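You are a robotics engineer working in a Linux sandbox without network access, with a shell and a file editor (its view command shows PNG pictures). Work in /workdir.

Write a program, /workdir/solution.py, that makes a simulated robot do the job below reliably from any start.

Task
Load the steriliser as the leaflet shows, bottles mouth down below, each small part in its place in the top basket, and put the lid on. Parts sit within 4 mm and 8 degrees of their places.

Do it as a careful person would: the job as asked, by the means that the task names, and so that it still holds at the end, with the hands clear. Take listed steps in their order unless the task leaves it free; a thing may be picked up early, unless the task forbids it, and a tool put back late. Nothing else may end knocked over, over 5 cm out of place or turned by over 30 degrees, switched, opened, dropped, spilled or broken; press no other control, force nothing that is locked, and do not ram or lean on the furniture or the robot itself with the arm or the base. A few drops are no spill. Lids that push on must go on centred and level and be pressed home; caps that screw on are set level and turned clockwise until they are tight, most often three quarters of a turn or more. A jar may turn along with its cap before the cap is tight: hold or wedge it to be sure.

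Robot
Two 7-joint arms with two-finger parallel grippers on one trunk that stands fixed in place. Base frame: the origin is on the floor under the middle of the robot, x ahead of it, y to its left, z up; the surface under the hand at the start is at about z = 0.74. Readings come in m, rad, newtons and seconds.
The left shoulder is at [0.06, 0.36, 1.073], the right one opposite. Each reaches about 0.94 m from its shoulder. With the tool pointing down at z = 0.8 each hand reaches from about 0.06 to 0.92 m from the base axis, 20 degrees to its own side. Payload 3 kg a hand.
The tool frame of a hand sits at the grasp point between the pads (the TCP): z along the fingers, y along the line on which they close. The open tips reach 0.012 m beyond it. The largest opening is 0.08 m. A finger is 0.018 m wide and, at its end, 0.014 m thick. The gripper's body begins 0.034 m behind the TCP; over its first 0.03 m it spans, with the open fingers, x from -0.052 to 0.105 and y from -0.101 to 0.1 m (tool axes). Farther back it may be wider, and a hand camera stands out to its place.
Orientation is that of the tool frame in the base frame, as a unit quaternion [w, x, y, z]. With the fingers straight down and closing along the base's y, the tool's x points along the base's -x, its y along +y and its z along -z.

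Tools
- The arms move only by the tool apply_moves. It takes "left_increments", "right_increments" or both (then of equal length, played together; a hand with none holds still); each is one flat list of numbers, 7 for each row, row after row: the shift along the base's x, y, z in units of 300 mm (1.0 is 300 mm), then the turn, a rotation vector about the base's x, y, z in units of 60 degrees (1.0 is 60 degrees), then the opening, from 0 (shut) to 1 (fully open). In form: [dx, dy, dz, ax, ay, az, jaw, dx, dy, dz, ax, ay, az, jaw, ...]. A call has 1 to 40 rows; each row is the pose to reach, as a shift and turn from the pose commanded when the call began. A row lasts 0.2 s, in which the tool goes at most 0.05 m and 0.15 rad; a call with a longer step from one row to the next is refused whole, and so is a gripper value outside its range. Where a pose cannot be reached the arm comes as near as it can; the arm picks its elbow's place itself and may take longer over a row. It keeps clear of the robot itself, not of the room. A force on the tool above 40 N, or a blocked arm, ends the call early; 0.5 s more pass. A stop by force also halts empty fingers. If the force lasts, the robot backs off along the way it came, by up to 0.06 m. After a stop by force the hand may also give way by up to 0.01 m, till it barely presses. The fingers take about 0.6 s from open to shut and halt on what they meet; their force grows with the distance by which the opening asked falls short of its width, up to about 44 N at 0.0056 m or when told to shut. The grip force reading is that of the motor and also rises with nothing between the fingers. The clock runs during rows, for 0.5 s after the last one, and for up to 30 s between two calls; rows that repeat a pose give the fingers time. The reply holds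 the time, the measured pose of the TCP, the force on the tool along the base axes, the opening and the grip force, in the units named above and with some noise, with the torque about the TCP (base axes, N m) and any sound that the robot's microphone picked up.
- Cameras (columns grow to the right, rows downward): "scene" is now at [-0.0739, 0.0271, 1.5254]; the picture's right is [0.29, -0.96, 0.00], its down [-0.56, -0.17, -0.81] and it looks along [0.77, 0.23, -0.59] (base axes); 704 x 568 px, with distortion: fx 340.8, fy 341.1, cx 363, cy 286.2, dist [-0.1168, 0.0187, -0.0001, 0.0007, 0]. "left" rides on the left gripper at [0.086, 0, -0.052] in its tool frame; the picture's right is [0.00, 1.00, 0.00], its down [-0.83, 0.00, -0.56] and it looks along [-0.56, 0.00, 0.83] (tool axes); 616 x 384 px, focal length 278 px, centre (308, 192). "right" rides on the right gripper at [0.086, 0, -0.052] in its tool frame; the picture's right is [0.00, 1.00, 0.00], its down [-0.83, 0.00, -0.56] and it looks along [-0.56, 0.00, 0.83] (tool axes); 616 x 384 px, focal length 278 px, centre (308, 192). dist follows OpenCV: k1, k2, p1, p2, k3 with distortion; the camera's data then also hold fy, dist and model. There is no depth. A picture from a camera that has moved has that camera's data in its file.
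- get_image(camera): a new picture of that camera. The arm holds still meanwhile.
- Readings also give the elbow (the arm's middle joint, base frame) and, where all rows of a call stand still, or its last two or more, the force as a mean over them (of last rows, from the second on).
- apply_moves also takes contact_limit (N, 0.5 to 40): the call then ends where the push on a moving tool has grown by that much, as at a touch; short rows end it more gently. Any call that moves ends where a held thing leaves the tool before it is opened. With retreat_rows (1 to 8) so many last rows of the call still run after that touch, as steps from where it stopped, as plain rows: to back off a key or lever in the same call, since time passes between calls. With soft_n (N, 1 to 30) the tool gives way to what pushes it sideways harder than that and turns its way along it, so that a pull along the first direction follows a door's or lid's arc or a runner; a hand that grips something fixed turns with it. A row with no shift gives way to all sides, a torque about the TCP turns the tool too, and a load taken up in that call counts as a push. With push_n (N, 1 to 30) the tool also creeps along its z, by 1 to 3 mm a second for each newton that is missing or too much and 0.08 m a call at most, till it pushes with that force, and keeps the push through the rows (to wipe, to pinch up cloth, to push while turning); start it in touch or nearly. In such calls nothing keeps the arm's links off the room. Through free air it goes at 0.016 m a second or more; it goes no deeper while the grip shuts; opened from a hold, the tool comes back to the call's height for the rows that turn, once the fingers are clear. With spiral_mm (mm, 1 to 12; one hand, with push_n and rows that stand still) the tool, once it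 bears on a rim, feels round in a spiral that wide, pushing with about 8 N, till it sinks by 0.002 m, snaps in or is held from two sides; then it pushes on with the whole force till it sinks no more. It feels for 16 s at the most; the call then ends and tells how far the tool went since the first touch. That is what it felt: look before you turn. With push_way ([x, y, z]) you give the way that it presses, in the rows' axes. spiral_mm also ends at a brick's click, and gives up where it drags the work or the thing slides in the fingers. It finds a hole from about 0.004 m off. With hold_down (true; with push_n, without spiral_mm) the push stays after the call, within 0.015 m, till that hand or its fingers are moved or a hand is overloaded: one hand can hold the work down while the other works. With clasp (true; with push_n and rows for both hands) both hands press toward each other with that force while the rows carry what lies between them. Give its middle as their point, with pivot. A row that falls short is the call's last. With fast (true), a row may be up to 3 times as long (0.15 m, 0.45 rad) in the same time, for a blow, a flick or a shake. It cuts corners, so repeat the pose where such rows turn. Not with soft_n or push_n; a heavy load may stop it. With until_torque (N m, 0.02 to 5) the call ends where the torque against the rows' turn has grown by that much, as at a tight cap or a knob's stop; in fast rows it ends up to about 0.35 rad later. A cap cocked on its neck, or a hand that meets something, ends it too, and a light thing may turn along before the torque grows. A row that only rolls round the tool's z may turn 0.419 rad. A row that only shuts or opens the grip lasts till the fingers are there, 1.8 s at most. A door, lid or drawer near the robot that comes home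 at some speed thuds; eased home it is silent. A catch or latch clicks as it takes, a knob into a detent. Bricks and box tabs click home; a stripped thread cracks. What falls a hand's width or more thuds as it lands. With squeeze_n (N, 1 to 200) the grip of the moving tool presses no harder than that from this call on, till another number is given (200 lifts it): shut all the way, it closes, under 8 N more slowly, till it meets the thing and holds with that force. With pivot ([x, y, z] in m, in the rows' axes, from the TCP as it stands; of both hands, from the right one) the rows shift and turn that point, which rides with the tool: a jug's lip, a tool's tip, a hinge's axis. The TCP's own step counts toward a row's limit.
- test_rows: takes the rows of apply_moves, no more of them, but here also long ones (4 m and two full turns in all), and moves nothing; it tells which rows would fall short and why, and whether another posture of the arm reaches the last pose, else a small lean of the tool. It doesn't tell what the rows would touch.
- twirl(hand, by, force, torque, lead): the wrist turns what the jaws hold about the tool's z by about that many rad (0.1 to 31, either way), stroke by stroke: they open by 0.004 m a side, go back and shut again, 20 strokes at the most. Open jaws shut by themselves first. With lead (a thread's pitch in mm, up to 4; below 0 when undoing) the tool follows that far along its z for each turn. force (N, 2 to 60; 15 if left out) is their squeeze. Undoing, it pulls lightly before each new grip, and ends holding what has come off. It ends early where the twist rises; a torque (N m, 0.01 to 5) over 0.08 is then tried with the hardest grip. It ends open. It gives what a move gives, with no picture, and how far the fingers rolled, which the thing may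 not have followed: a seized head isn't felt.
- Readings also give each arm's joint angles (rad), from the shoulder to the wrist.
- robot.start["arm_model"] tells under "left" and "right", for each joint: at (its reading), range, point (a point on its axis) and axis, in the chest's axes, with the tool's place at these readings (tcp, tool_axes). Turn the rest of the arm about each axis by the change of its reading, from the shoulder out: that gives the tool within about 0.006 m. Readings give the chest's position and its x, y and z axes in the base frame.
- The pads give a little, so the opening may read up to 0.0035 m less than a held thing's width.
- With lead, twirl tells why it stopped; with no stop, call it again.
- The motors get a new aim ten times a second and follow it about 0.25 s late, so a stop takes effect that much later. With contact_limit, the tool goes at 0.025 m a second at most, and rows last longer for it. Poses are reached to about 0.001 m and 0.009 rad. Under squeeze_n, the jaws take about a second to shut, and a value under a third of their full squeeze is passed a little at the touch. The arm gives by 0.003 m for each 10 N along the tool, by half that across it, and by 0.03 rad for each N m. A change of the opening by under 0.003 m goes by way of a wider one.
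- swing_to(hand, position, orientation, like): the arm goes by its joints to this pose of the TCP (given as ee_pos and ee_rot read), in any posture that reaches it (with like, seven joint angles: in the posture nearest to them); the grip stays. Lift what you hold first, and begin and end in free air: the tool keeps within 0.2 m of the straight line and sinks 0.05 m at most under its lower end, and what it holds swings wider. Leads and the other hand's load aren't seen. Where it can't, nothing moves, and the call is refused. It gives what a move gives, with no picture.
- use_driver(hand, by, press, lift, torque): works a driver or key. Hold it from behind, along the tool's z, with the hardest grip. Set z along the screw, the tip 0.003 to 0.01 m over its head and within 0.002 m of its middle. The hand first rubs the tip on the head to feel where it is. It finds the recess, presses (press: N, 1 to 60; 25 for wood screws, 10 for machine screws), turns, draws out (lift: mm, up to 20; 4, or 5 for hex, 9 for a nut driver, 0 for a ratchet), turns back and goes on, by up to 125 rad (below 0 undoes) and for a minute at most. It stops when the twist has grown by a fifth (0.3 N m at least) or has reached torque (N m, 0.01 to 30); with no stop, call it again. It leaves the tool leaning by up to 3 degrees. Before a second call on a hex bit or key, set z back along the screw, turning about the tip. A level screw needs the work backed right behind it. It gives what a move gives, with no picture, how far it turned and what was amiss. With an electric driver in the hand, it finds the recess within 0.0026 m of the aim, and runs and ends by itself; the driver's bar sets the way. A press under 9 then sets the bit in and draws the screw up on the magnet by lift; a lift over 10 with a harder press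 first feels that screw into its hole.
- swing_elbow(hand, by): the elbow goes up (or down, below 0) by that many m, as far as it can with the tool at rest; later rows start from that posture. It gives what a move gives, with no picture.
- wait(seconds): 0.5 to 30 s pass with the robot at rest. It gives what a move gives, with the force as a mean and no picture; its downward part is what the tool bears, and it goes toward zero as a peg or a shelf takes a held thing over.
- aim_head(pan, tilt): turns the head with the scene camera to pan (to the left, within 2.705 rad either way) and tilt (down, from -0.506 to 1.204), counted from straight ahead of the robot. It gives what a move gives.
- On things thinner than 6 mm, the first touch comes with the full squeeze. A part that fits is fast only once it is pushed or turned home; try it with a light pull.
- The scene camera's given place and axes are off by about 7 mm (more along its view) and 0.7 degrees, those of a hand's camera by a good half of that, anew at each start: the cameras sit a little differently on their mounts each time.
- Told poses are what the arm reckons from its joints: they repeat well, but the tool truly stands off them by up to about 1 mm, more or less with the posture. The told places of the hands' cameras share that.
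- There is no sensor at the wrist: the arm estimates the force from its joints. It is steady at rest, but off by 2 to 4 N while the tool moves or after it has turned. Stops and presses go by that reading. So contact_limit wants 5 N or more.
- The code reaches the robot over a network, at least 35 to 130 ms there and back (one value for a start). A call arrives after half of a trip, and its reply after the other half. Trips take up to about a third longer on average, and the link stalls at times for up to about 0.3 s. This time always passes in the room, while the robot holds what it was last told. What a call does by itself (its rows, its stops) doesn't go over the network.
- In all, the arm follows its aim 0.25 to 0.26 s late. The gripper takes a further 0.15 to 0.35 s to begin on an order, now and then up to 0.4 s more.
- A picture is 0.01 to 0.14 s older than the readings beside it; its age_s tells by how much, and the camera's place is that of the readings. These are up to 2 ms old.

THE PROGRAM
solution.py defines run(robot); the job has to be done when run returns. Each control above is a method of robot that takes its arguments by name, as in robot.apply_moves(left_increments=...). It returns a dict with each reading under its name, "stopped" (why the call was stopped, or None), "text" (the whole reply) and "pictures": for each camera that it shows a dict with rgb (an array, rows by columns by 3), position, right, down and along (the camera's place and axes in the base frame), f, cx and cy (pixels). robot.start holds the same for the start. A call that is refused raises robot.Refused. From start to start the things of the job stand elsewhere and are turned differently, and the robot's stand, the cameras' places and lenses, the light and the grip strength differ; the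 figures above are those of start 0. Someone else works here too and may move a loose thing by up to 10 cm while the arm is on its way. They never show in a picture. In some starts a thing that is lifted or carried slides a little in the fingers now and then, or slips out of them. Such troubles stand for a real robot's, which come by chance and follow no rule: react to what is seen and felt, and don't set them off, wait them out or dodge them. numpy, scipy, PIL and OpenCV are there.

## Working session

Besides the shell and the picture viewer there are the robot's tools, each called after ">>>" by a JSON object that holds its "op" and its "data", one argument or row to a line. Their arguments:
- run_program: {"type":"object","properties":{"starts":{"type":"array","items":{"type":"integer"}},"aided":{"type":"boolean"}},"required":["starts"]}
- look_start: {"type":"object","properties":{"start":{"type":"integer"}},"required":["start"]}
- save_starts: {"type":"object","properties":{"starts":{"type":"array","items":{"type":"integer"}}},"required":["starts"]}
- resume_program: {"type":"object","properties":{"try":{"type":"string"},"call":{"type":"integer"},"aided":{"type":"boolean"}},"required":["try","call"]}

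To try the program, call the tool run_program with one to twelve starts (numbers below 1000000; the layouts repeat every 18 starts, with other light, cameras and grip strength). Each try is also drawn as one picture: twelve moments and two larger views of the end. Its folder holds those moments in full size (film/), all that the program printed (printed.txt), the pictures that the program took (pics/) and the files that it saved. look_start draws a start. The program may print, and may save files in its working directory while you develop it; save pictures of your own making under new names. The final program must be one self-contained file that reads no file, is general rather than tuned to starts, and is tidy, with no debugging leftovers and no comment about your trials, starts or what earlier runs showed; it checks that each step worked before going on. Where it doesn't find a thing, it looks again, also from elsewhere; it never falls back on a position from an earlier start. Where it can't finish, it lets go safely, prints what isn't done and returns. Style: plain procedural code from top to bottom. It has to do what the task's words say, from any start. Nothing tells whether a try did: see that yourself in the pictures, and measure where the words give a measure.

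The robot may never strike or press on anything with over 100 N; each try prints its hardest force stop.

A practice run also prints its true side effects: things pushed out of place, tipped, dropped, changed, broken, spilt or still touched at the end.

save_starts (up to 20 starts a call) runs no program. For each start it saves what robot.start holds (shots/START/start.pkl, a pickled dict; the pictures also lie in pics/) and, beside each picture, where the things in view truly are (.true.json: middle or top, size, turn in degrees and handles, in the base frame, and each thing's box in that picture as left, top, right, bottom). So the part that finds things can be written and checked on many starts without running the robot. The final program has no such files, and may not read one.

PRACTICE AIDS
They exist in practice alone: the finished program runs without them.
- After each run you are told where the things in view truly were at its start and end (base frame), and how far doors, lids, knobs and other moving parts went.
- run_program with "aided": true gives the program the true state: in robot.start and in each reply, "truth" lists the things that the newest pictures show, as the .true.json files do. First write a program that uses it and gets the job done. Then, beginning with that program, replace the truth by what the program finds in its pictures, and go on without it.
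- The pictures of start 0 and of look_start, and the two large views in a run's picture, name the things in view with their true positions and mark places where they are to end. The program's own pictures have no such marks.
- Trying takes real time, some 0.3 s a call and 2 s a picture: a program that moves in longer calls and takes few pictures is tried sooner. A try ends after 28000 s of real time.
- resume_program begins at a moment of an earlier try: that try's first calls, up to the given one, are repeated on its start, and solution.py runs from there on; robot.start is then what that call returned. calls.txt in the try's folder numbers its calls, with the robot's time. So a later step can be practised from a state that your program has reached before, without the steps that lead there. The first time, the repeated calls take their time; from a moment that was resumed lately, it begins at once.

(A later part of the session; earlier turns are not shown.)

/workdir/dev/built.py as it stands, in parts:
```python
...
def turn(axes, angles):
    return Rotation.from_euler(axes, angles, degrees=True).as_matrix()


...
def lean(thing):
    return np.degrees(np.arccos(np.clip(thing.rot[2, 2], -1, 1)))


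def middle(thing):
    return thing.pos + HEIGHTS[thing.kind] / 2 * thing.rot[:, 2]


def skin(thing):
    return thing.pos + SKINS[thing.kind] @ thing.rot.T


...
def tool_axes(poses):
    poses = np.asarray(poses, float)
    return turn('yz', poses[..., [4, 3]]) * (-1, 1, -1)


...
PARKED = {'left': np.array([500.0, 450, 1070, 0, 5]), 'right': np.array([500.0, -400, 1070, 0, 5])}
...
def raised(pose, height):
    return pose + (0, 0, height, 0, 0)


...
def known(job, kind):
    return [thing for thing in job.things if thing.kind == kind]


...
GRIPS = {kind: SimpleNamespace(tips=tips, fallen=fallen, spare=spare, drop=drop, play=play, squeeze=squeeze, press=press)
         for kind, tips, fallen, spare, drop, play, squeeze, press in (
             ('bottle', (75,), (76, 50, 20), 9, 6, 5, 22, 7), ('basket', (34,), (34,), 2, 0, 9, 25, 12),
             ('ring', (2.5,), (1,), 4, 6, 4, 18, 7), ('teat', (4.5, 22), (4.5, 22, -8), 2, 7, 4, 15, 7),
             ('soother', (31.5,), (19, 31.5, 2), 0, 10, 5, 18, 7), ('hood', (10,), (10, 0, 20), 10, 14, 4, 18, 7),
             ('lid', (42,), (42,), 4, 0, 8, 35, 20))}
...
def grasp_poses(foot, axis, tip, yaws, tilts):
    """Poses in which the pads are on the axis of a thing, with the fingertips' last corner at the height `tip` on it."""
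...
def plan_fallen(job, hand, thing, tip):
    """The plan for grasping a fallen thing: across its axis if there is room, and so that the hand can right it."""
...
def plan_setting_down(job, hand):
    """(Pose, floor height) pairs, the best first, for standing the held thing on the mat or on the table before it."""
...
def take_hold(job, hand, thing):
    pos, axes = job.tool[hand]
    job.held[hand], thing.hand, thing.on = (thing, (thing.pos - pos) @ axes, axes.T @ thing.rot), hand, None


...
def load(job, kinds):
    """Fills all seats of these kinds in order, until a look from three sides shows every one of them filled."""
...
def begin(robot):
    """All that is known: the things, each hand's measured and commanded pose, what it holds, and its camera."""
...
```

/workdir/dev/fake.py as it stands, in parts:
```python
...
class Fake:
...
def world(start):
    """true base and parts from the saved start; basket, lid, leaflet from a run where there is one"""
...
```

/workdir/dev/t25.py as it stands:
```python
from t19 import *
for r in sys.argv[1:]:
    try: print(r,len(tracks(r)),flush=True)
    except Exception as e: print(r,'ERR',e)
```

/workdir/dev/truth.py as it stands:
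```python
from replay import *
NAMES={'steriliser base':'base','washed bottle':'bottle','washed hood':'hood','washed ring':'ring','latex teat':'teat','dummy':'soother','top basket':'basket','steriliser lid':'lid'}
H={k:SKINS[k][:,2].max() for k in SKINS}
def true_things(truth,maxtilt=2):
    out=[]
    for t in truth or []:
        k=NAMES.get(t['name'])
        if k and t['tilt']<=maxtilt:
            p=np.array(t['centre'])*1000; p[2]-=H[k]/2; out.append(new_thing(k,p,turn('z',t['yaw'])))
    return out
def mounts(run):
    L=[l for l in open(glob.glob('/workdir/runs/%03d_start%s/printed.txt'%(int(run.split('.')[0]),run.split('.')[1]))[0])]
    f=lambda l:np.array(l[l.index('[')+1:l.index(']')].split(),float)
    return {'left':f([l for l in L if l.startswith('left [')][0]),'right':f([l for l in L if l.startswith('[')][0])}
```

```bash
cd /workdir/dev && python3 odd.py 17 | cut -c1-140 | grep -v "track3.*UNSEEN\|TRUE"
```

```text
== 017_start110
bottle right [ 857. -301.  744.] lean 0 [-72. -40.] cost 39 tip 75+0 yaw 40 tilt -20 w 48 cpu 0.3
   track1 bottle 0.44 UNSEEN [0. 0. 0.] [0. 0. 0.]
   track1 bottle 0.43 UNSEEN [0. 0. 0.] [0. 0. 0.]
   track1 bottle 0.45 UNSEEN [0. 0. 0.] [0. 0. 0.]
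Looking again: a bottle does not show on its seat
bottle right [ 856. -157.  744.] lean 0 [ 72. -40.] cost 26 tip 75+0 yaw 10 tilt -15 w 48 cpu 0.2
   track1 bottle 0.40 UNSEEN [0. 0. 0.] [0. 0. 0.]
   track1 bottle 0.46 UNSEEN [0. 0. 0.] [0. 0. 0.]
   track1 bottle 0.42 UNSEEN [0. 0. 0.] [0. 0. 0.]
Looking again: a bottle does not show on its seat
teat right [ 665. -230.  744.] lean 0 [52. 56.] cost 33 tip 4.5+0 yaw 180 tilt 5 w 23 cpu 1.1
DROP teat [ 667. -217.  789.]
   let go [ -51.5 -273.5 -105.4] drop 6 yaw 203 tilt 5
Looking again: a teat slipped out of the fingers
FIND teat found 0.74 [ 667.2 -217.9  744.3] lean 0 head -89 cpu 3
soother right [ 600. -158.  745.] lean 0 [-104.    0.] cost 53 tip 31.5+0 yaw 50 tilt 35 w 17 cpu 0.5
DROP soother [ 611. -120.  857.]
  #225 523.8 heard: thud
   let go [ -94.8 -338.4  -38.6] drop 0 yaw 213 tilt 35
Looking again: a soother slipped out of the fingers
FIND soother found 0.08 [611.5 -75.1 741.5] lean 60 head -81 cpu 22
soother right [612. -75. 741.] lean 60 [-104.    0.] cost 120 tip 19+2 yaw 30 tilt -10 w 35 cpu 0.5
   in hand soother 0.55 [-3.8 -0.4 -6.8] [  0.9 -15.    1.4]
   in hand soother 0.54 [ 1.7 -0.5 -1.2] [ 0.7 -0.2  1.2]
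   in hand soother 0.52 [-4.2 -0.5  4.7] [0.  4.6 0.2]
Looking again: a soother does not go down onto its seat
   in hand soother 0.48 [ 1.1  0.4 -1.1] [ 0.3 -0.7  0.4]
   let go [ -23.3 -488.8 -154.8] drop 5 yaw 172 tilt 57
FIND base lost 0.15 [681.1 123.4 740. ] lean 0 head -107 cpu 15
FIND soother lost 0.14 [870.9  14.1 797.9] lean 56 head -21 cpu 22
FIND base lost 0.04 [681.1 123.4 740. ] lean 0 head -107 cpu 16
FIND soother lost 0.12 [ 807.6 -101.3  765.4] lean 101 head -91 cpu 23
FIND base lost 0.30 [681.1 123.4 740. ] lean 0 head -107 cpu 14
FIND soother lost 0.13 [855.3  47.6 781.9] lean 29 head -94 cpu 21
FIND base lost 0.00 [681.1 123.4 740. ] lean 0 head -107 cpu 10
FIND soother lost 0.21 [1023.9  350.8  772.7] lean 89 head -10 cpu 13
FIND base lost 0.11 [681.1 123.4 740. ] lean 0 head -107 cpu 16
FIND soother found 0.72 [ 686.9 -270.6  777. ] lean 130 head 79 cpu 4
FIND base lost 0.41 [681.1 123.4 740. ] lean 0 head -107 cpu 16
FIND base lost 0.42 [681.1 123.4 740. ] lean 0 head -107 cpu 14
FIND base lost 0.46 [681.1 123.4 740. ] lean 0 head -107 cpu 16
FIND base lost 0.72 [681.1 123.4 740. ] lean 0 head -107 cpu 15
  #343 1021.1 swing_to
FIND base lost 0.76 [681.1 123.4 740. ] lean 0 head -107 cpu 10
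FIND base lost 0.63 [681.1 123.4 740. ] lean 0 head -107 cpu 14
FIND base lost 0.89 [681.1 123.4 740. ] lean 0 head -107 cpu 15
FIND base lost 0.68 [681.1 123.4 740. ] lean 0 head -107 cpu 15
FIND base lost 0.71 [681.1 123.4 740. ] lean 0 head -107 cpu 13
Stopped, as a base is nowhere to be seen. Not in place: soother, soother, hood, hood, hood, hood, lid
calls 375 time [1175.2] cpu 373
== 017_start111
soother right [ 572. -284.  744.] lean 0 [104.   0.] cost 0 tip 31.5+0 yaw 50 tilt 0 w 17 cpu 0.4
DROP soother [616. -98. 947.]
   let go [ -6.  -24.8  51.1] drop 0 yaw 53 tilt -0
Looking again: a soother slipped out of the fingers
FIND soother found 0.09 [616.2 -97.9 894.4] lean 2 head -87 cpu 22
hood right [ 762. -357.  744.] lean 0 [104.  56.] cost 40 tip 10+4 yaw 40 tilt 0 w 41 cpu 0.6
DROP hood [ 709. -176.  912.]
  #233 544.8 heard: thud
Looking again: a hood slipped out of the fingers
FIND hood found 0.91 [ 709.9 -176.   750.6] lean 17 head -89 cpu 3
hood right [ 710. -176.  751.] lean 17 [104.  56.] cost -1 tip 10+-4 yaw 90 tilt 0 w 41 cpu 0.5
calls 289 time [683.7] cpu 82
== 017_start112
ring right [ 700. -284.  744.] lean 0 [ 0. 56.] cost 12 tip 2.5+0 yaw 20 tilt 0 w 42 cpu 0.4
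DROP ring [ 692. -102.  944.]
   let go [   4.8 -105.    50. ] drop 0 yaw 13 tilt 0
Looking again: a ring slipped out of the fingers
FIND ring found 0.78 [679.3 -70.2 919.4] lean 159 head 95 cpu 5
ring right [679. -70. 919.] lean 159 [ 0. 56.] cost 232 tip 1+4 yaw -30 tilt 0 w 45 cpu 0.1
Looking again: a ring cannot be seated as it is held
   in hand ring 0.38 UNSEEN [0. 0. 0.] [0. 0. 0.]
   let go at [ 410. -200.  767.  -30.   50.]
   track3 ring 0.49 [-13.5  13.9  -2.4] [ 1.8  1.9 -1.3]
ring right [ 398. -187.  762.] lean 111 [ 0. 56.] cost 113 tip 1+-4 yaw -30 tilt 10 w 42 cpu 0.2
   track1 ring 0.54 [-1.8  1.8 -0.3] [ 0.3 -0.2 -1.1]
Looking again: a ring cannot be seated as it is held
   in hand ring 0.48 [-7.6  0.1 -4.2] [ 0.4 -7.2 -0.5]
   let go at [ 403. -197.  769.  -30.   50.]
FIND ring lost 0.33 [ 583.7 -470.2  792.6] lean 118 head -13 cpu 16
FIND ring lost 0.26 [ 646.9 -153.9  782.2] lean 98 head 2 cpu 17
FIND ring lost 0.28 [ 598.1 -488.9  767.2] lean 93 head 0 cpu 18
  #169 498.3 swing_to
FIND ring found 0.49 [ 390.4 -186.9  760.8] lean 179 head -60 cpu 18
ring right [ 390. -187.  761.] lean 179 [ 0. 56.] cost 166 tip 1+3 yaw -40 tilt 45 w 42 cpu 0.2
Looking again: a ring cannot be seated as it is held
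   let go at [ 407. -199.  766.  150.  -35.]
  #188 568.6 swing_to
FIND ring lost 0.21 [ 571.6 -460.2  767.3] lean 62 head 82 cpu 18
FIND ring lost 0.17 [ 609.1 -144.   773.4] lean 84 head 110 cpu 17
FIND ring lost 0.32 [ 595.1 -152.   764.5] lean 99 head -122 cpu 18
FIND ring lost 0.42 [ 838.5 -165.4  767.6] lean 92 head 175 cpu 17
FIND ring lost 0.30 [ 885.6 -375.3  769.6] lean 38 head 167 cpu 18
FIND ring lost 0.21 [ 348.1 -110.8  771.4] lean 45 head 166 cpu 18
FIND ring lost 0.40 [ 842.1 -166.7  760. ] lean 95 head 174 cpu 12
FIND ring lost 0.43 [777.7 119.1 768.6] lean 49 head 171 cpu 16
FIND ring lost 0.23 [800.8 -77.1 760.2] lean 67 head -179 cpu 16
FIND ring found 0.56 [763.9 489.6 761. ] lean 57 head -179 cpu 12
ring left [764. 490. 761.] lean 57 [ 0. 56.] cost 38 tip 1+-4 yaw 0 tilt -5 w 42 cpu 0.2
   track1 ring 0.17 UNSEEN [0. 0. 0.] [0. 0. 0.]
Looking again: a ring is no longer where it was
   track2 ring 0.55 [ 2.4  0.2 -2.9] [-0.2  4.8  0.3]
ring left [766. 490. 758.] lean 62 [ 0. 56.] cost 57 tip 1+-4 yaw 0 tilt -10 w 42 cpu 0.2
   track1 ring 0.04 UNSEEN [0. 0. 0.] [0. 0. 0.]
Looking again: a ring is no longer where it was
   track2 ring 0.48 [ 3.8 -5.7 -7.5] [-0.1  0.7  0.1]
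ring left [770. 484. 751.] lean 63 [ 0. 56.] cost 69 tip 1+-4 yaw 0 tilt -10 w 42 cpu 0.2
   track1 ring 0.10 UNSEEN [0. 0. 0.] [0. 0. 0.]
Looking again: a ring is no longer where it was
   track2 ring 0.50 [ 2.  -2.7 -3.7] [-0.1 -3.4  0.2]
ring left [772. 481. 747.] lean 59 [ 0. 56.] cost 86 tip 1+-4 yaw 0 tilt -10 w 42 cpu 0.2
   track1 ring 0.10 UNSEEN [0. 0. 0.] [0. 0. 0.]
Looking again: a ring is no longer where it was
   track2 ring 0.41 UNSEEN [0. 0. 0.] [0. 0. 0.]
FIND ring lost 0.41 [990.9 655.5 750.8] lean 35 head -178 cpu 12
FIND ring lost 0.44 [942.3 345.6 767.9] lean 35 head -178 cpu 11
FIND ring lost 0.30 [969.6 321.7 755.8] lean 31 head -173 cpu 16
FIND ring found 0.36 [768.5 503.  753.8] lean 63 head -148 cpu 12
ring left [768. 503. 754.] lean 63 [ 0. 56.] cost 69 tip 1+-4 yaw 0 tilt -10 w 42 cpu 0.2
   track1 ring 0.12 UNSEEN [0. 0. 0.] [0. 0. 0.]
Looking again: a ring is no longer where it was
   track2 ring 0.54 [ 1.   0.8 -2.9] [-1.4 -4.3  2.5]
ring left [770. 504. 751.] lean 59 [ 0. 56.] cost 66 tip 1+-4 yaw 0 tilt -10 w 42 cpu 0.2
   track1 ring 0.12 UNSEEN [0. 0. 0.] [0. 0. 0.]
Looking again: a ring is no longer where it was
   track2 ring 0.51 UNSEEN [0. 0. 0.] [0. 0. 0.]
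FIND ring lost 0.23 [832.  647.4 753.4] lean 49 head -160 cpu 11
FIND ring lost 0.42 [951.5 325.8 754. ] lean 36 head -164 cpu 11
FIND ring lost 0.37 [968.3 325.5 756.4] lean 31 head -157 cpu 17
FIND ring lost 0.36 [756.1 463.3 775. ] lean 53 head -154 cpu 12
FIND ring lost 0.44 [ 816.1 -144.6  778.4] lean 112 head 91 cpu 17
FIND ring found 0.34 [716.7 295.4 766.9] lean 145 head 74 cpu 15
ring left [717. 295. 767.] lean 145 [ 0. 56.] cost 120 tip 1+-4 yaw 0 tilt -5 w 42 cpu 0.2
   track1 ring 0.06 UNSEEN [0. 0. 0.] [0. 0. 0.]
Looking again: a ring is no longer where it was
FIND ring lost 0.40 [977.7 342.3 757.1] lean 32 head 74 cpu 16
FIND ring lost 0.50 [ 802.8 -128.1  755.6] lean 45 head 65 cpu 14
FIND ring lost 0.39 [750.9 456.3 779.2] lean 57 head 77 cpu 9
FIND ring lost 0.40 [976.5 339.  753. ] lean 30 head 76 cpu 15
FIND ring lost 0.45 [943.5 335.9 761. ] lean 36 head 73 cpu 10
FIND ring lost 0.38 [722.8 286.7 764.5] lean 145 head 120 cpu 16
FIND ring lost 0.41 [714.5 301.6 769.5] lean 144 head 48 cpu 16
FIND ring found 0.44 [ 384.5 -187.4  760.9] lean 179 head 12 cpu 15
ring right [ 384. -187.  761.] lean 179 [ 0. 56.] cost 167 tip 1+3 yaw -40 tilt 45 w 42 cpu 0.2
Looking again: a ring cannot be seated as it is held
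   let go at [ 407. -198.  767.  150.  -35.]
  #402 1537.1 swing_to
FIND ring lost 0.21 [ 596.2 -480.8  771. ] lean 118 head 163 cpu 13
FIND ring lost 0.32 [ 607.7 -143.6  774.9] lean 84 head 163 cpu 15
FIND ring lost 0.27 [ 594.4 -155.2  765.3] lean 124 head -166 cpu 13
FIND ring lost 0.43 [ 386.8 -183.9  751.9] lean 36 head -163 cpu 14
FIND ring lost 0.36 [ 885.4 -379.5  769.6] lean 36 head -159 cpu 18
FIND ring lost 0.49 [720.2 283.4 765.1] lean 145 head -4 cpu 18
FIND ring lost 0.38 [ 801.8 -145.3  760.7] lean 74 head -0 cpu 12
FIND ring lost 0.48 [ 803.4 -128.3  755.1] lean 45 head -1 cpu 17
FIND ring lost 0.25 [ 801.1 -150.1  765.4] lean 92 head -0 cpu 18
FIND ring found 0.39 [765.2 491.  759. ] lean 57 head -0 cpu 11
ring left [765. 491. 759.] lean 57 [ 0. 56.] cost 48 tip 1+-4 yaw 0 tilt -10 w 42 cpu 0.2
   track1 ring 0.07 UNSEEN [0. 0. 0.] [0. 0. 0.]
Looking again: a ring is no longer where it was
   track2 ring 0.53 [ 2.2  0.7 -3.1] [-0.5  4.6  0.7]
ring left [767. 492. 756.] lean 62 [ 0. 56.] cost 59 tip 1+-4 yaw 0 tilt -10 w 42 cpu 0.2
   track1 ring 0.11 UNSEEN [0. 0. 0.] [0. 0. 0.]
Looking again: a ring is no longer where it was
   track2 ring 0.48 [ 3.6 -5.5 -6.9] [ 0.2  0.8 -0.4]
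ring left [771. 486. 749.] lean 63 [ 0. 56.] cost 86 tip 1+2 yaw 0 tilt -10 w 42 cpu 0.2
   track1 ring 0.11 UNSEEN [0. 0. 0.] [0. 0. 0.]
Looking again: a ring is no longer where it was
   track2 ring 0.53 UNSEEN [0. 0. 0.] [0. 0. 0.]
FIND ring lost 0.35 [931.7 800.  775.5] lean 133 head -154 cpu 12
FIND ring lost 0.41 [936.1 345.3 768.2] lean 35 head -158 cpu 12
FIND ring lost 0.28 [959.6 340.5 762.2] lean 31 head -150 cpu 16
FIND ring found 0.46 [766.1 503.7 758.4] lean 61 head -121 cpu 12
ring left [766. 504. 758.] lean 61 [ 0. 56.] cost 55 tip 1+-4 yaw 0 tilt -10 w 42 cpu 0.2
   track1 ring 0.06 UNSEEN [0. 0. 0.] [0. 0. 0.]
Looking again: a ring is no longer where it was
   track2 ring 0.50 [ 2.4 -0.6 -4.5] [ 0.2  1.5 -0.4]
ring left [769. 503. 754.] lean 63 [ 0. 56.] cost 67 tip 1+-4 yaw 0 tilt -10 w 42 cpu 0.2
   track1 ring 0.10 UNSEEN [0. 0. 0.] [0. 0. 0.]
Looking again: a ring is no longer where it was
   track2 ring 0.54 [ 0.3  2.2 -1.9] [-0.3 -4.   0.7]
ring left [769. 505. 752.] lean 59 [ 0. 56.] cost 65 tip 1+-4 yaw 0 tilt -10 w 42 cpu 0.2
   track1 ring 0.10 UNSEEN [0. 0. 0.] [0. 0. 0.]
Looking again: a ring is no longer where it was
   track2 ring 0.50 UNSEEN [0. 0. 0.] [0. 0. 0.]
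FIND ring lost 0.36 [827.7 655.5 749.8] lean 40 head -132 cpu 12
FIND ring lost 0.51 [921.1 328.7 755.7] lean 36 head -134 cpu 12
FIND ring lost 0.43 [893.9 659.  776.5] lean 139 head 151 cpu 16
FIND ring lost 0.33 [768.9 505.9 753.8] lean 61 head 141 cpu 11
FIND ring lost 0.48 [ 798.1 -128.5  754.9] lean 45 head 154 cpu 15
FIND ring lost 0.44 [701.4 310.8 777.3] lean 142 head 86 cpu 15
FIND ring lost 0.28 [700.6 298.5 748.9] lean 32 head 87 cpu 15
FIND ring found 0.58 [797.8 132.9 776.4] lean 73 head 89 cpu 10
ring right [ 700. -212.  744.] lean 0 [  0. -56.] cost 22 tip 2.5+4 yaw -30 tilt 5 w 42 cpu 0.4
   track1 ring 0.07 UNSEEN [0. 0. 0.] [0. 0. 0.]
Looking again: a ring is no longer where it was
FIND ring found 0.85 [ 710.6 -240.5  744.1] lean 0 head -90 cpu 5
ring right [ 711. -240.  744.] lean 0 [  0. -56.] cost 12 tip 2.5+0 yaw -20 tilt 0 w 42 cpu 0.4
Stopped, as no hand can get hold of a ring. Not in place: ring, teat, teat, teat, teat, soother, soother, hood, hood, hood, hood, lid
calls 590 time [2331.5] cpu 881
== 017_start113
bottle right [ 858. -161.  744.] lean 0 [ 72. -40.] cost 25 tip 75+0 yaw 10 tilt -15 w 48 cpu 0.2
   track1 bottle 0.56 [-0.9  0.   0.4] [-0. -0.  0.]
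basket left [648. 418. 740.] lean 0 [0. 0.] cost 1 tip 34+0 yaw 50 tilt 0 w 21 cpu 0.4
   track1 basket 0.03 UNSEEN [0. 0. 0.] [0. 0. 0.]
Looking again: a basket is no longer where it was
FIND basket found 0.83 [670.5 485.9 740. ] lean 0 head -88 cpu 7
teat right [ 663. -302.  744.] lean 0 [52. 56.] cost 28 tip 4.5+0 yaw 40 tilt -5 w 23 cpu 1.2
DROP teat [694. -81. 941.]
  #156 390.6 heard: thud
   let go [-13.5 -95.4  47. ] drop 5 yaw 41 tilt -5
Looking again: a teat slipped out of the fingers
FIND teat found 0.70 [ 687.7 -140.4  758.2] lean 95 head 81 cpu 3
teat right [ 688. -140.  758.] lean 95 [52. 56.] cost 136 tip 4.5+4 yaw 80 tilt -15 w 24 cpu 0.4
Looking again: a teat cannot be seated as it is held
   let go at [ 683. -339.  771.   90.  -30.]
FIND teat found 0.72 [ 683.9 -342.6  757.7] lean 104 head 143 cpu 3
teat right [ 684. -343.  758.] lean 104 [52. 56.] cost 95 tip 4.5+-3 yaw -90 tilt 0 w 26 cpu 0.6
Looking again: a teat cannot be seated as it is held
   let go at [ 673. -342.  766.  -30.   45.]
FIND teat found 0.71 [ 671.4 -341.7  758. ] lean 100 head -142 cpu 3
teat right [ 671. -342.  758.] lean 100 [52. 56.] cost 70 tip 4.5+-4 yaw -30 tilt 0 w 24 cpu 0.6
Looking again: a teat cannot be seated as it is held
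   let go at [ 674. -343.  767.  -30.   45.]
FIND teat found 0.22 [ 673.5 -342.9  759.1] lean 106 head -139 cpu 17
teat right [ 674. -343.  759.] lean 106 [52. 56.] cost 73 tip 4.5+-4 yaw -30 tilt 0 w 26 cpu 0.7
Looking again: a teat cannot be seated as it is held
   let go at [ 672. -342.  767.  -30.   45.]
FIND teat found 0.30 [ 671.8 -341.8  760.1] lean 107 head -124 cpu 17
teat right [ 672. -342.  760.] lean 107 [52. 56.] cost 71 tip 4.5+-4 yaw -30 tilt -5 w 25 cpu 0.7
Looking again: a teat cannot be seated as it is held
   let go at [ 673. -342.  768.  -30.   45.]
FIND teat found 0.28 [ 671.  -341.1  759.6] lean 107 head -117 cpu 16
teat right [ 671. -341.  760.] lean 107 [52. 56.] cost 74 tip 4.5+-4 yaw -30 tilt 0 w 26 cpu 0.6
Looking again: a teat cannot be seated as it is held
   let go at [ 673. -342.  767.  -30.   45.]
FIND teat found 0.71 [ 672.  -342.1  758.4] lean 101 head -123 cpu 3
teat right [ 672. -342.  758.] lean 101 [52. 56.] cost 74 tip 4.5+-4 yaw -30 tilt 0 w 25 cpu 0.7
Looking again: a teat cannot be seated as it is held
   let go at [ 673. -342.  767.  -30.   45.]
FIND teat found 0.69 [ 672.5 -342.8  758.8] lean 106 head -126 cpu 3
teat right [ 673. -343.  759.] lean 106 [52. 56.] cost 78 tip 4.5+-3 yaw -30 tilt 0 w 27 cpu 0.6
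Looking again: a teat cannot be seated as it is held
   let go at [ 672. -341.  767.  -30.   45.]
FIND teat found 0.70 [ 671.5 -340.7  759.1] lean 106 head -129 cpu 3
teat right [ 672. -341.  759.] lean 106 [52. 56.] cost 77 tip 4.5+-4 yaw -30 tilt 0 w 27 cpu 0.7
Looking again: a teat cannot be seated as it is held
   let go at [ 673. -342.  766.  -30.   45.]
FIND teat found 0.68 [ 672.9 -342.2  759.1] lean 107 head -131 cpu 3
teat right [ 673. -342.  759.] lean 107 [52. 56.] cost 80 tip 4.5+-3 yaw -30 tilt -5 w 28 cpu 0.6
Looking again: a teat cannot be seated as it is held
   let go at [ 674. -342.  768.  -30.   45.]
FIND teat found 0.28 [ 671.2 -341.   759.9] lean 108 head -123 cpu 14
teat right [ 671. -341.  760.] lean 108 [52. 56.] cost 74 tip 4.5+-4 yaw -30 tilt 0 w 26 cpu 0.5
Looking again: a teat cannot be seated as it is held
   let go at [ 672. -342.  767.  -30.   45.]
FIND teat found 0.68 [ 671.5 -341.5  759.4] lean 107 head -122 cpu 3
teat right [ 672. -342.  759.] lean 107 [52. 56.] cost 77 tip 4.5+-4 yaw -30 tilt 0 w 28 cpu 0.6
Looking again: a teat cannot be seated as it is held
   let go at [ 673. -342.  767.  -30.   45.]
FIND teat found 0.24 [ 671.5 -342.3  759.7] lean 107 head -110 cpu 16
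teat right [ 672. -342.  760.] lean 107 [52. 56.] cost 93 tip 4.5+-4 yaw -30 tilt 0 w 32 cpu 0.6
Looking again: a teat cannot be seated as it is held
   let go at [ 672. -341.  766.  -30.   45.]
FIND teat found 0.74 [ 671.9 -339.3  758.9] lean 105 head -143 cpu 2
teat right [ 672. -339.  759.] lean 105 [52. 56.] cost 108 tip 4.5+-4 yaw -60 tilt 0 w 35 cpu 0.6
Looking again: a teat cannot be seated as it is held
   in hand teat 0.50 [ 2.4  0.3 -2.1] [ 0.4  0.1 -1.5]
   let go at [ 672. -341.  766.  -30.   45.]
FIND teat found 0.22 [ 672.8 -342.4  759.5] lean 107 head -115 cpu 16
teat right [ 673. -342.  760.] lean 107 [52. 56.] cost 87 tip 4.5+-4 yaw -20 tilt 0 w 30 cpu 0.5
Looking again: a teat cannot be seated as it is held
   let go at [ 673. -342.  767.  -30.   45.]
FIND teat found 0.22 [ 671.3 -342.5  759.9] lean 108 head -104 cpu 15
teat right [ 671. -342.  760.] lean 108 [52. 56.] cost 84 tip 4.5+-4 yaw -20 tilt 0 w 30 cpu 0.6
Looking again: a teat cannot be seated as it is held
   let go at [ 672. -342.  767.  -30.   45.]
FIND teat found 0.24 [ 671.1 -342.9  759.9] lean 108 head -115 cpu 15
teat right [ 671. -343.  760.] lean 108 [52. 56.] cost 79 tip 4.5+-4 yaw -30 tilt 0 w 27 cpu 0.6
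Looking again: a teat cannot be seated as it is held
   let go at [ 672. -341.  767.  -30.   45.]
FIND teat found 0.69 [ 671.8 -341.1  759.5] lean 107 head -118 cpu 3
teat right [ 672. -341.  760.] lean 107 [52. 56.] cost 76 tip 4.5+-4 yaw -30 tilt 0 w 28 cpu 0.6
Looking again: a teat cannot be seated as it is held
   let go at [ 674. -341.  766.  -30.   45.]
FIND teat found 0.69 [ 673.  -341.7  758.8] lean 105 head -116 cpu 2
teat right [ 673. -342.  759.] lean 105 [52. 56.] cost 77 tip 4.5+-4 yaw -30 tilt 0 w 27 cpu 0.5
Looking again: a teat cannot be seated as it is held
   let go at [ 673. -342.  766.  -30.   45.]
FIND teat found 0.71 [ 672.6 -341.6  758.3] lean 100 head -122 cpu 3
teat right [ 673. -342.  758.] lean 100 [52. 56.] cost 99 tip 4.5+-4 yaw -40 tilt -5 w 34 cpu 0.6
Looking again: a teat cannot be seated as it is held
   in hand teat 0.52 [-9.6 -0.7  4.5] [ 0.1 16.1  1.5]
   let go at [ 674. -342.  773.  -30.   45.]
FIND teat found 0.24 [ 673.1 -342.   759.6] lean 107 head -116 cpu 13
teat right [ 673. -342.  760.] lean 107 [52. 56.] cost 92 tip 4.5+-4 yaw -20 tilt 0 w 32 cpu 0.5
Looking again: a teat cannot be seated as it is held
   let go at [ 672. -341.  767.  -30.   45.]
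FIND teat found 0.26 [ 672.1 -342.7  759. ] lean 107 head -121 cpu 13
teat right [ 672. -343.  759.] lean 107 [52. 56.] cost 77 tip 4.5+-3 yaw -30 tilt -5 w 26 cpu 0.5
Looking again: a teat cannot be seated as it is held
   let go at [ 674. -342.  768.  -30.   45.]
FIND teat found 0.70 [ 671.8 -341.1  758.9] lean 106 head -121 cpu 3
teat right [ 672. -341.  759.] lean 106 [52. 56.] cost 78 tip 4.5+-4 yaw -30 tilt 0 w 26 cpu 0.6
Looking again: a teat cannot be seated as it is held
   let go at [ 674. -342.  766.  -30.   45.]
FIND teat found 0.20 [ 672.3 -341.4  759.9] lean 107 head -112 cpu 13
teat right [ 672. -341.  760.] lean 107 [52. 56.] cost 87 tip 4.5+-4 yaw -20 tilt 0 w 31 cpu 0.5
Looking again: a teat cannot be seated as it is held
   let go at [ 673. -341.  766.  -30.   45.]
FIND teat found 0.72 [ 672.2 -340.9  758.2] lean 103 head -126 cpu 2
Stopped, as too many steps went wrong. Not in place: teat, teat, teat, soother, soother, hood, hood, hood, hood, lid
calls 550 time [1563.0] cpu 304
== 017_start114
ring right [ 735. -234.  744.] lean 0 [-52.   0.] cost 10 tip 2.5+0 yaw 50 tilt -5 w 42 cpu 0.4
DROP ring [669.  64. 961.]
   let go [ 17.  -74.8  68.1] drop 0 yaw 76 tilt -5
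Looking again: a ring slipped out of the fingers
FIND ring found 0.74 [695.4  54.8 914.9] lean 179 head -110 cpu 8
LOOK [('ri', '3.0', '0.1', '1.5')]
ring right [695.  55. 915.] lean 179 [-52.   0.] cost 213 tip 1+3 yaw 80 tilt -5 w 42 cpu 0.1
Looking again: a ring cannot be seated as it is held
   let go at [ 445. -267.  768.   90.   50.]
FIND ring lost 0.32 [ 767.8 -441.4  766.4] lean 149 head -76 cpu 16
LOOK [('ri', '3.0', '0.1', '1.5')]
FIND ring lost 0.34 [ 304.6 -451.   766.8] lean 80 head -86 cpu 16
LOOK [('ri', '3.0', '0.1', '1.5')]
FIND ring found 0.55 [531.8 201.8 779.6] lean 74 head -89 cpu 17
LOOK [('ri', '3.0', '0.1', '1.5')]
ring right [532. 202. 780.] lean 74 [-52.   0.] cost 44 tip 1+-4 yaw 0 tilt -35 w 42 cpu 0.1
   track1 ring 0.09 UNSEEN [0. 0. 0.] [0. 0. 0.]
Looking again: a ring is no longer where it was
FIND ring found 0.39 [766.3 435.1 779.1] lean 133 head -110 cpu 18
LOOK [('ri', '3.0', '0.1', '1.8')]
ring left [766. 435. 779.] lean 133 [-52.   0.] cost 110 tip 1+-4 yaw -10 tilt -10 w 43 cpu 0.3
   track1 ring 0.24 UNSEEN [0. 0. 0.] [0. 0. 0.]
Looking again: a ring is no longer where it was
   track2 ring 0.22 UNSEEN [0. 0. 0.] [0. 0. 0.]
FIND ring found 0.63 [996.5 547.1 802.5] lean 138 head -62 cpu 12
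LOOK [('ri', '3.0', '0.1', '1.8')]
ring right [ 735. -378.  744.] lean 0 [52.  0.] cost 14 tip 2.5+1 yaw 60 tilt 0 w 42 cpu 0.5
Stopped, as no hand can get hold of a ring. Not in place: ring, teat, teat, teat, teat, soother, soother, hood, hood, hood, hood, lid
calls 189 time [558.0] cpu 130
== 017_start115
ring right [ 703. -283.  744.] lean 0 [ 0. 56.] cost 12 tip 2.5+0 yaw 20 tilt 0 w 42 cpu 0.5
DROP ring [ 692. -181.  907.]
  #107 271.4 heard: thud
   let go [  24.9 -226.9   12.5] drop 0 yaw 14 tilt 0
Looking again: a ring slipped out of the fingers
FIND ring found 0.86 [ 697.7 -158.1  746.8] lean 21 head -86 cpu 3
ring right [ 698. -158.  747.] lean 21 [ 0. 56.] cost 9 tip 1+-4 yaw 90 tilt 0 w 42 cpu 0.1
soother right [ 575. -285.  745.] lean 0 [104.   0.] cost 2 tip 31.5+0 yaw 60 tilt 0 w 17 cpu 0.5
DROP soother [ 581. -105.  928.]
  #203 476.6 heard: thud
   let go [ -3.  -66.   32.8] drop 0 yaw 44 tilt 0
Looking again: a soother slipped out of the fingers
FIND soother found 0.85 [ 583.2 -105.   738.9] lean 4 head -101 cpu 4
soother right [ 583. -105.  739.] lean 4 [104.   0.] cost 184 tip 31.5+0 yaw 60 tilt -35 w 17 cpu 0.4
hood right [ 765. -209.  743.] lean 0 [-104.  -56.] cost 41 tip 10+4 yaw 30 tilt 0 w 41 cpu 0.6
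   track1 hood 0.22 UNSEEN [0. 0. 0.] [0. 0. 0.]
Looking again: a hood is no longer where it was
FIND hood found 0.91 [ 795.5 -215.9  744.2] lean 2 head -89 cpu 3
calls 297 time [698.9] cpu 69
== 017_start116
soother right [ 572. -213.  744.] lean 0 [-104.    0.] cost 20 tip 31.5+0 yaw 100 tilt -10 w 17 cpu 0.5
DROP soother [655. 111. 958.]
   let go [ -8.5 -33.6  62.5] drop 0 yaw 79 tilt -10
Looking again: a soother slipped out of the fingers
FIND soother found 0.26 [655.9 121.3 896.6] lean 61 head -112 cpu 22
soother right [656. 121. 897.] lean 61 [-104.    0.] cost 136 tip 31.5+5 yaw 150 tilt 0 w 38 cpu 0.4
Looking again: the fingers missed a soother
   track3 soother 0.58 [-3.2  6.6 -0.8] [ 1.7 -1.1 -3.6]
soother right [653. 127. 896.] lean 61 [-104.    0.] cost 124 tip 31.5+5 yaw -30 tilt 0 w 35 cpu 0.4
Looking again: a soother cannot be seated as it is held
  #210 525.2 stopped in row 17 (right hand): the held thing left the tool; the commanded pose is now the measured one
   let go at [671. -67. 990.  30. -23.]
Looking again: a soother slipped out of the fingers
FIND soother found 0.77 [658.3 -51.  933.7] lean 151 head -68 cpu 4
soother right [658. -51. 934.] lean 151 [-104.    0.] cost 325 tip 2+7 yaw 50 tilt 20 w 44 cpu 0.5
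Looking again: a soother cannot be seated as it is held
   in hand soother 0.36 UNSEEN [0. 0. 0.] [0. 0. 0.]
   let go at [ 655. -239.  775.   90.  -35.]
FIND soother found 0.74 [ 659.7 -247.1  746.5] lean 61 head 3 cpu 4
soother right [ 660. -247.  747.] lean 61 [-104.    0.] cost 44 tip 19+-4 yaw 100 tilt 15 w 36 cpu 0.6
Looking again: a soother cannot be seated as it is held
   let go at [ 656. -235.  776.   90.  -40.]
hood right [ 764. -430.  744.] lean 0 [-104.   56.] cost 59 tip 10+3 yaw 30 tilt -15 w 41 cpu 0.7
   track1 hood 0.00 UNSEEN [0. 0. 0.] [0. 0. 0.]
Looking again: a hood is no longer where it was
FIND hood found 0.93 [ 715.4 -407.6  744.3] lean 1 head -90 cpu 3
hood right [ 764. -357.  744.] lean 0 [104. -56.] cost 40 tip 10+4 yaw 30 tilt 0 w 41 cpu 0.4
DROP hood [ 718. -290.  824.]
   let go [ 180.3 -259.2  -69.5] drop 14 yaw 30 tilt -0
Looking again: a hood slipped out of the fingers
FIND hood found 0.93 [ 717.9 -290.3  744.3] lean 1 head -90 cpu 3
calls 358 time [880.7] cpu 104
== 017_start117
soother right [ 572. -283.  744.] lean 0 [-104.    0.] cost 27 tip 31.5+0 yaw 90 tilt -15 w 17 cpu 0.6
DROP soother [598. -27. 942.]
   let go [ -25.  -227.4   47.4] drop 0 yaw 97 tilt -15
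Looking again: a soother slipped out of the fingers
FIND soother found 0.71 [604.  -43.6 894.9] lean 33 head -91 cpu 4
soother right [604. -44. 895.] lean 33 [-104.    0.] cost 62 tip 31.5+-1 yaw 110 tilt 0 w 36 cpu 0.5
hood right [ 764. -212.  744.] lean 0 [-104.   56.] cost 74 tip 10+4 yaw 140 tilt 20 w 41 cpu 0.8
DROP hood [737. -86. 920.]
  #214 493.3 heard: thud
   let go [  59.1 -289.7   25.8] drop 14 yaw 217 tilt 20
Looking again: a hood slipped out of the fingers
FIND hood found 0.92 [738.5 -86.  741.3] lean 2 head -67 cpu 3
LOOK [('so', '1.7', '0.7', '6.4')]
hood right [738. -86. 741.] lean 2 [104. -56.] cost 71 tip 10+4 yaw 100 tilt -10 w 41 cpu 0.3
   track3 soother 0.77 [-1.2  3.4 -1.2] [7.7 1.1 0.1]
calls 290 time [673.6] cpu 64
```

```bash
cd /workdir/dev && (python3 t25.py 17.110 17.114 17.111 17.115 17.117 17.116 17.113 17.112 > /tmp/a.txt 2>&1 &) ; sleep 3; cat > t30.py <<'E'
"""righting plans: a lying part at a set-down place, any heading -> grasp tilt, lean at release"""
from fake import *
np.set_printoptions(suppress=True,linewidth=200,precision=0)
def lay(t,place,way,slant):
    t.rot=turn('yz',(slant,way)); t.pos=np.zeros(3); t.pos=place-np.r_[middle(t)[:2],skin(t)[:,2].min()]
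def step(job,t):
    plans=[plan_fallen(job,'right',t,tip) for tip in GRIPS[t.kind].fallen]; p=min(plans,key=lambda p:p.cost)
    if not np.isfinite(p.cost): return 'X',None
    g=raised(grasp_poses(t.pos,t.rot[:,2],p.tip,p.yaw,p.tilt)[0],p.lift); job.pose['right']=g; job.tool['right']=g[:3],tool_axes(g); take_hold(job,'right',t)
    pose,fl=plan_setting_down(job,'right')[0]; _,o,r=job.held['right']; t.pos,t.rot=pose[:3]+tool_axes(pose)@o,tool_axes(pose)@r
    job.held['right']=None; t.hand=None
    return '%g>%g=%.0f@%.0f'%(p.tilt,pose[4],lean(t),pose[0]),np.r_[middle(t)[:2],fl]
W=world(int(sys.argv[1])); job=begin(Fake(pickle.load(open('/workdir/shots/0/start.pkl','rb')))); job.things=W; job.sill_end=W[0].pos[1]+200
for kind,slant in (('teat',105),('ring',107),('hood',97),('bottle',90),('ring',180)):
    t=known(job,kind)[0]; keep=t.pos,t.rot; out=[]
    for way in range(0,360,45) if slant<180 else [0]:
        lay(t,W[0].pos+(-290,120,0),way,slant); job.pose['right']=PARKED['right']; s,place=step(job,t)
        if place is not None and lean(t)>45:
            lay(t,place,np.degrees(np.arctan2(t.rot[1,2],t.rot[0,2])),min(slant,107)); s+=','+step(job,t)[0]
        out.append(s)
    t.pos,t.rot=keep; print(kind,slant,' '.join(out),flush=True)
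E
python3 t30.py 4
```

```text
teat 105 45>-35=27@407 30>-35=40@407 5>-35=65@405,50>-35=22@410 0>50=55@403,5>50=60@401 10>50=66@400,15>50=70@406 10>50=65@402,15>50=70@401 0>50=55@411,50>-35=20@413 45>-35=25@411
ring 107 30>-35=42@407 30>-35=42@407 35>-35=37@408 50>-35=23@408 10>50=67@403,15>50=72@402 10>50=67@404,15>50=72@403 5>50=62@411,50>-35=22@409 50>-35=23@410
hood 97 30>-40=27@407 30>-40=27@405 35>-40=22@407 50>-40=9@408 10>50=57@396,10>50=57@396 10>50=57@399,15>50=62@397 0>50=47@411,5>50=52@411 50>-40=9@411
bottle 90 X 20>-45=25@387 X 50>-40=5@405 X 10>50=50@360,20>50=60@347 X 50>-40=5@405
ring 180 45>-35=100@409,25>50=82@407/workdir/dev/built.py:1143: RuntimeWarning: invalid value encountered in arcsin
  askew = np.arcsin(abs(seen[:, 1]))
```

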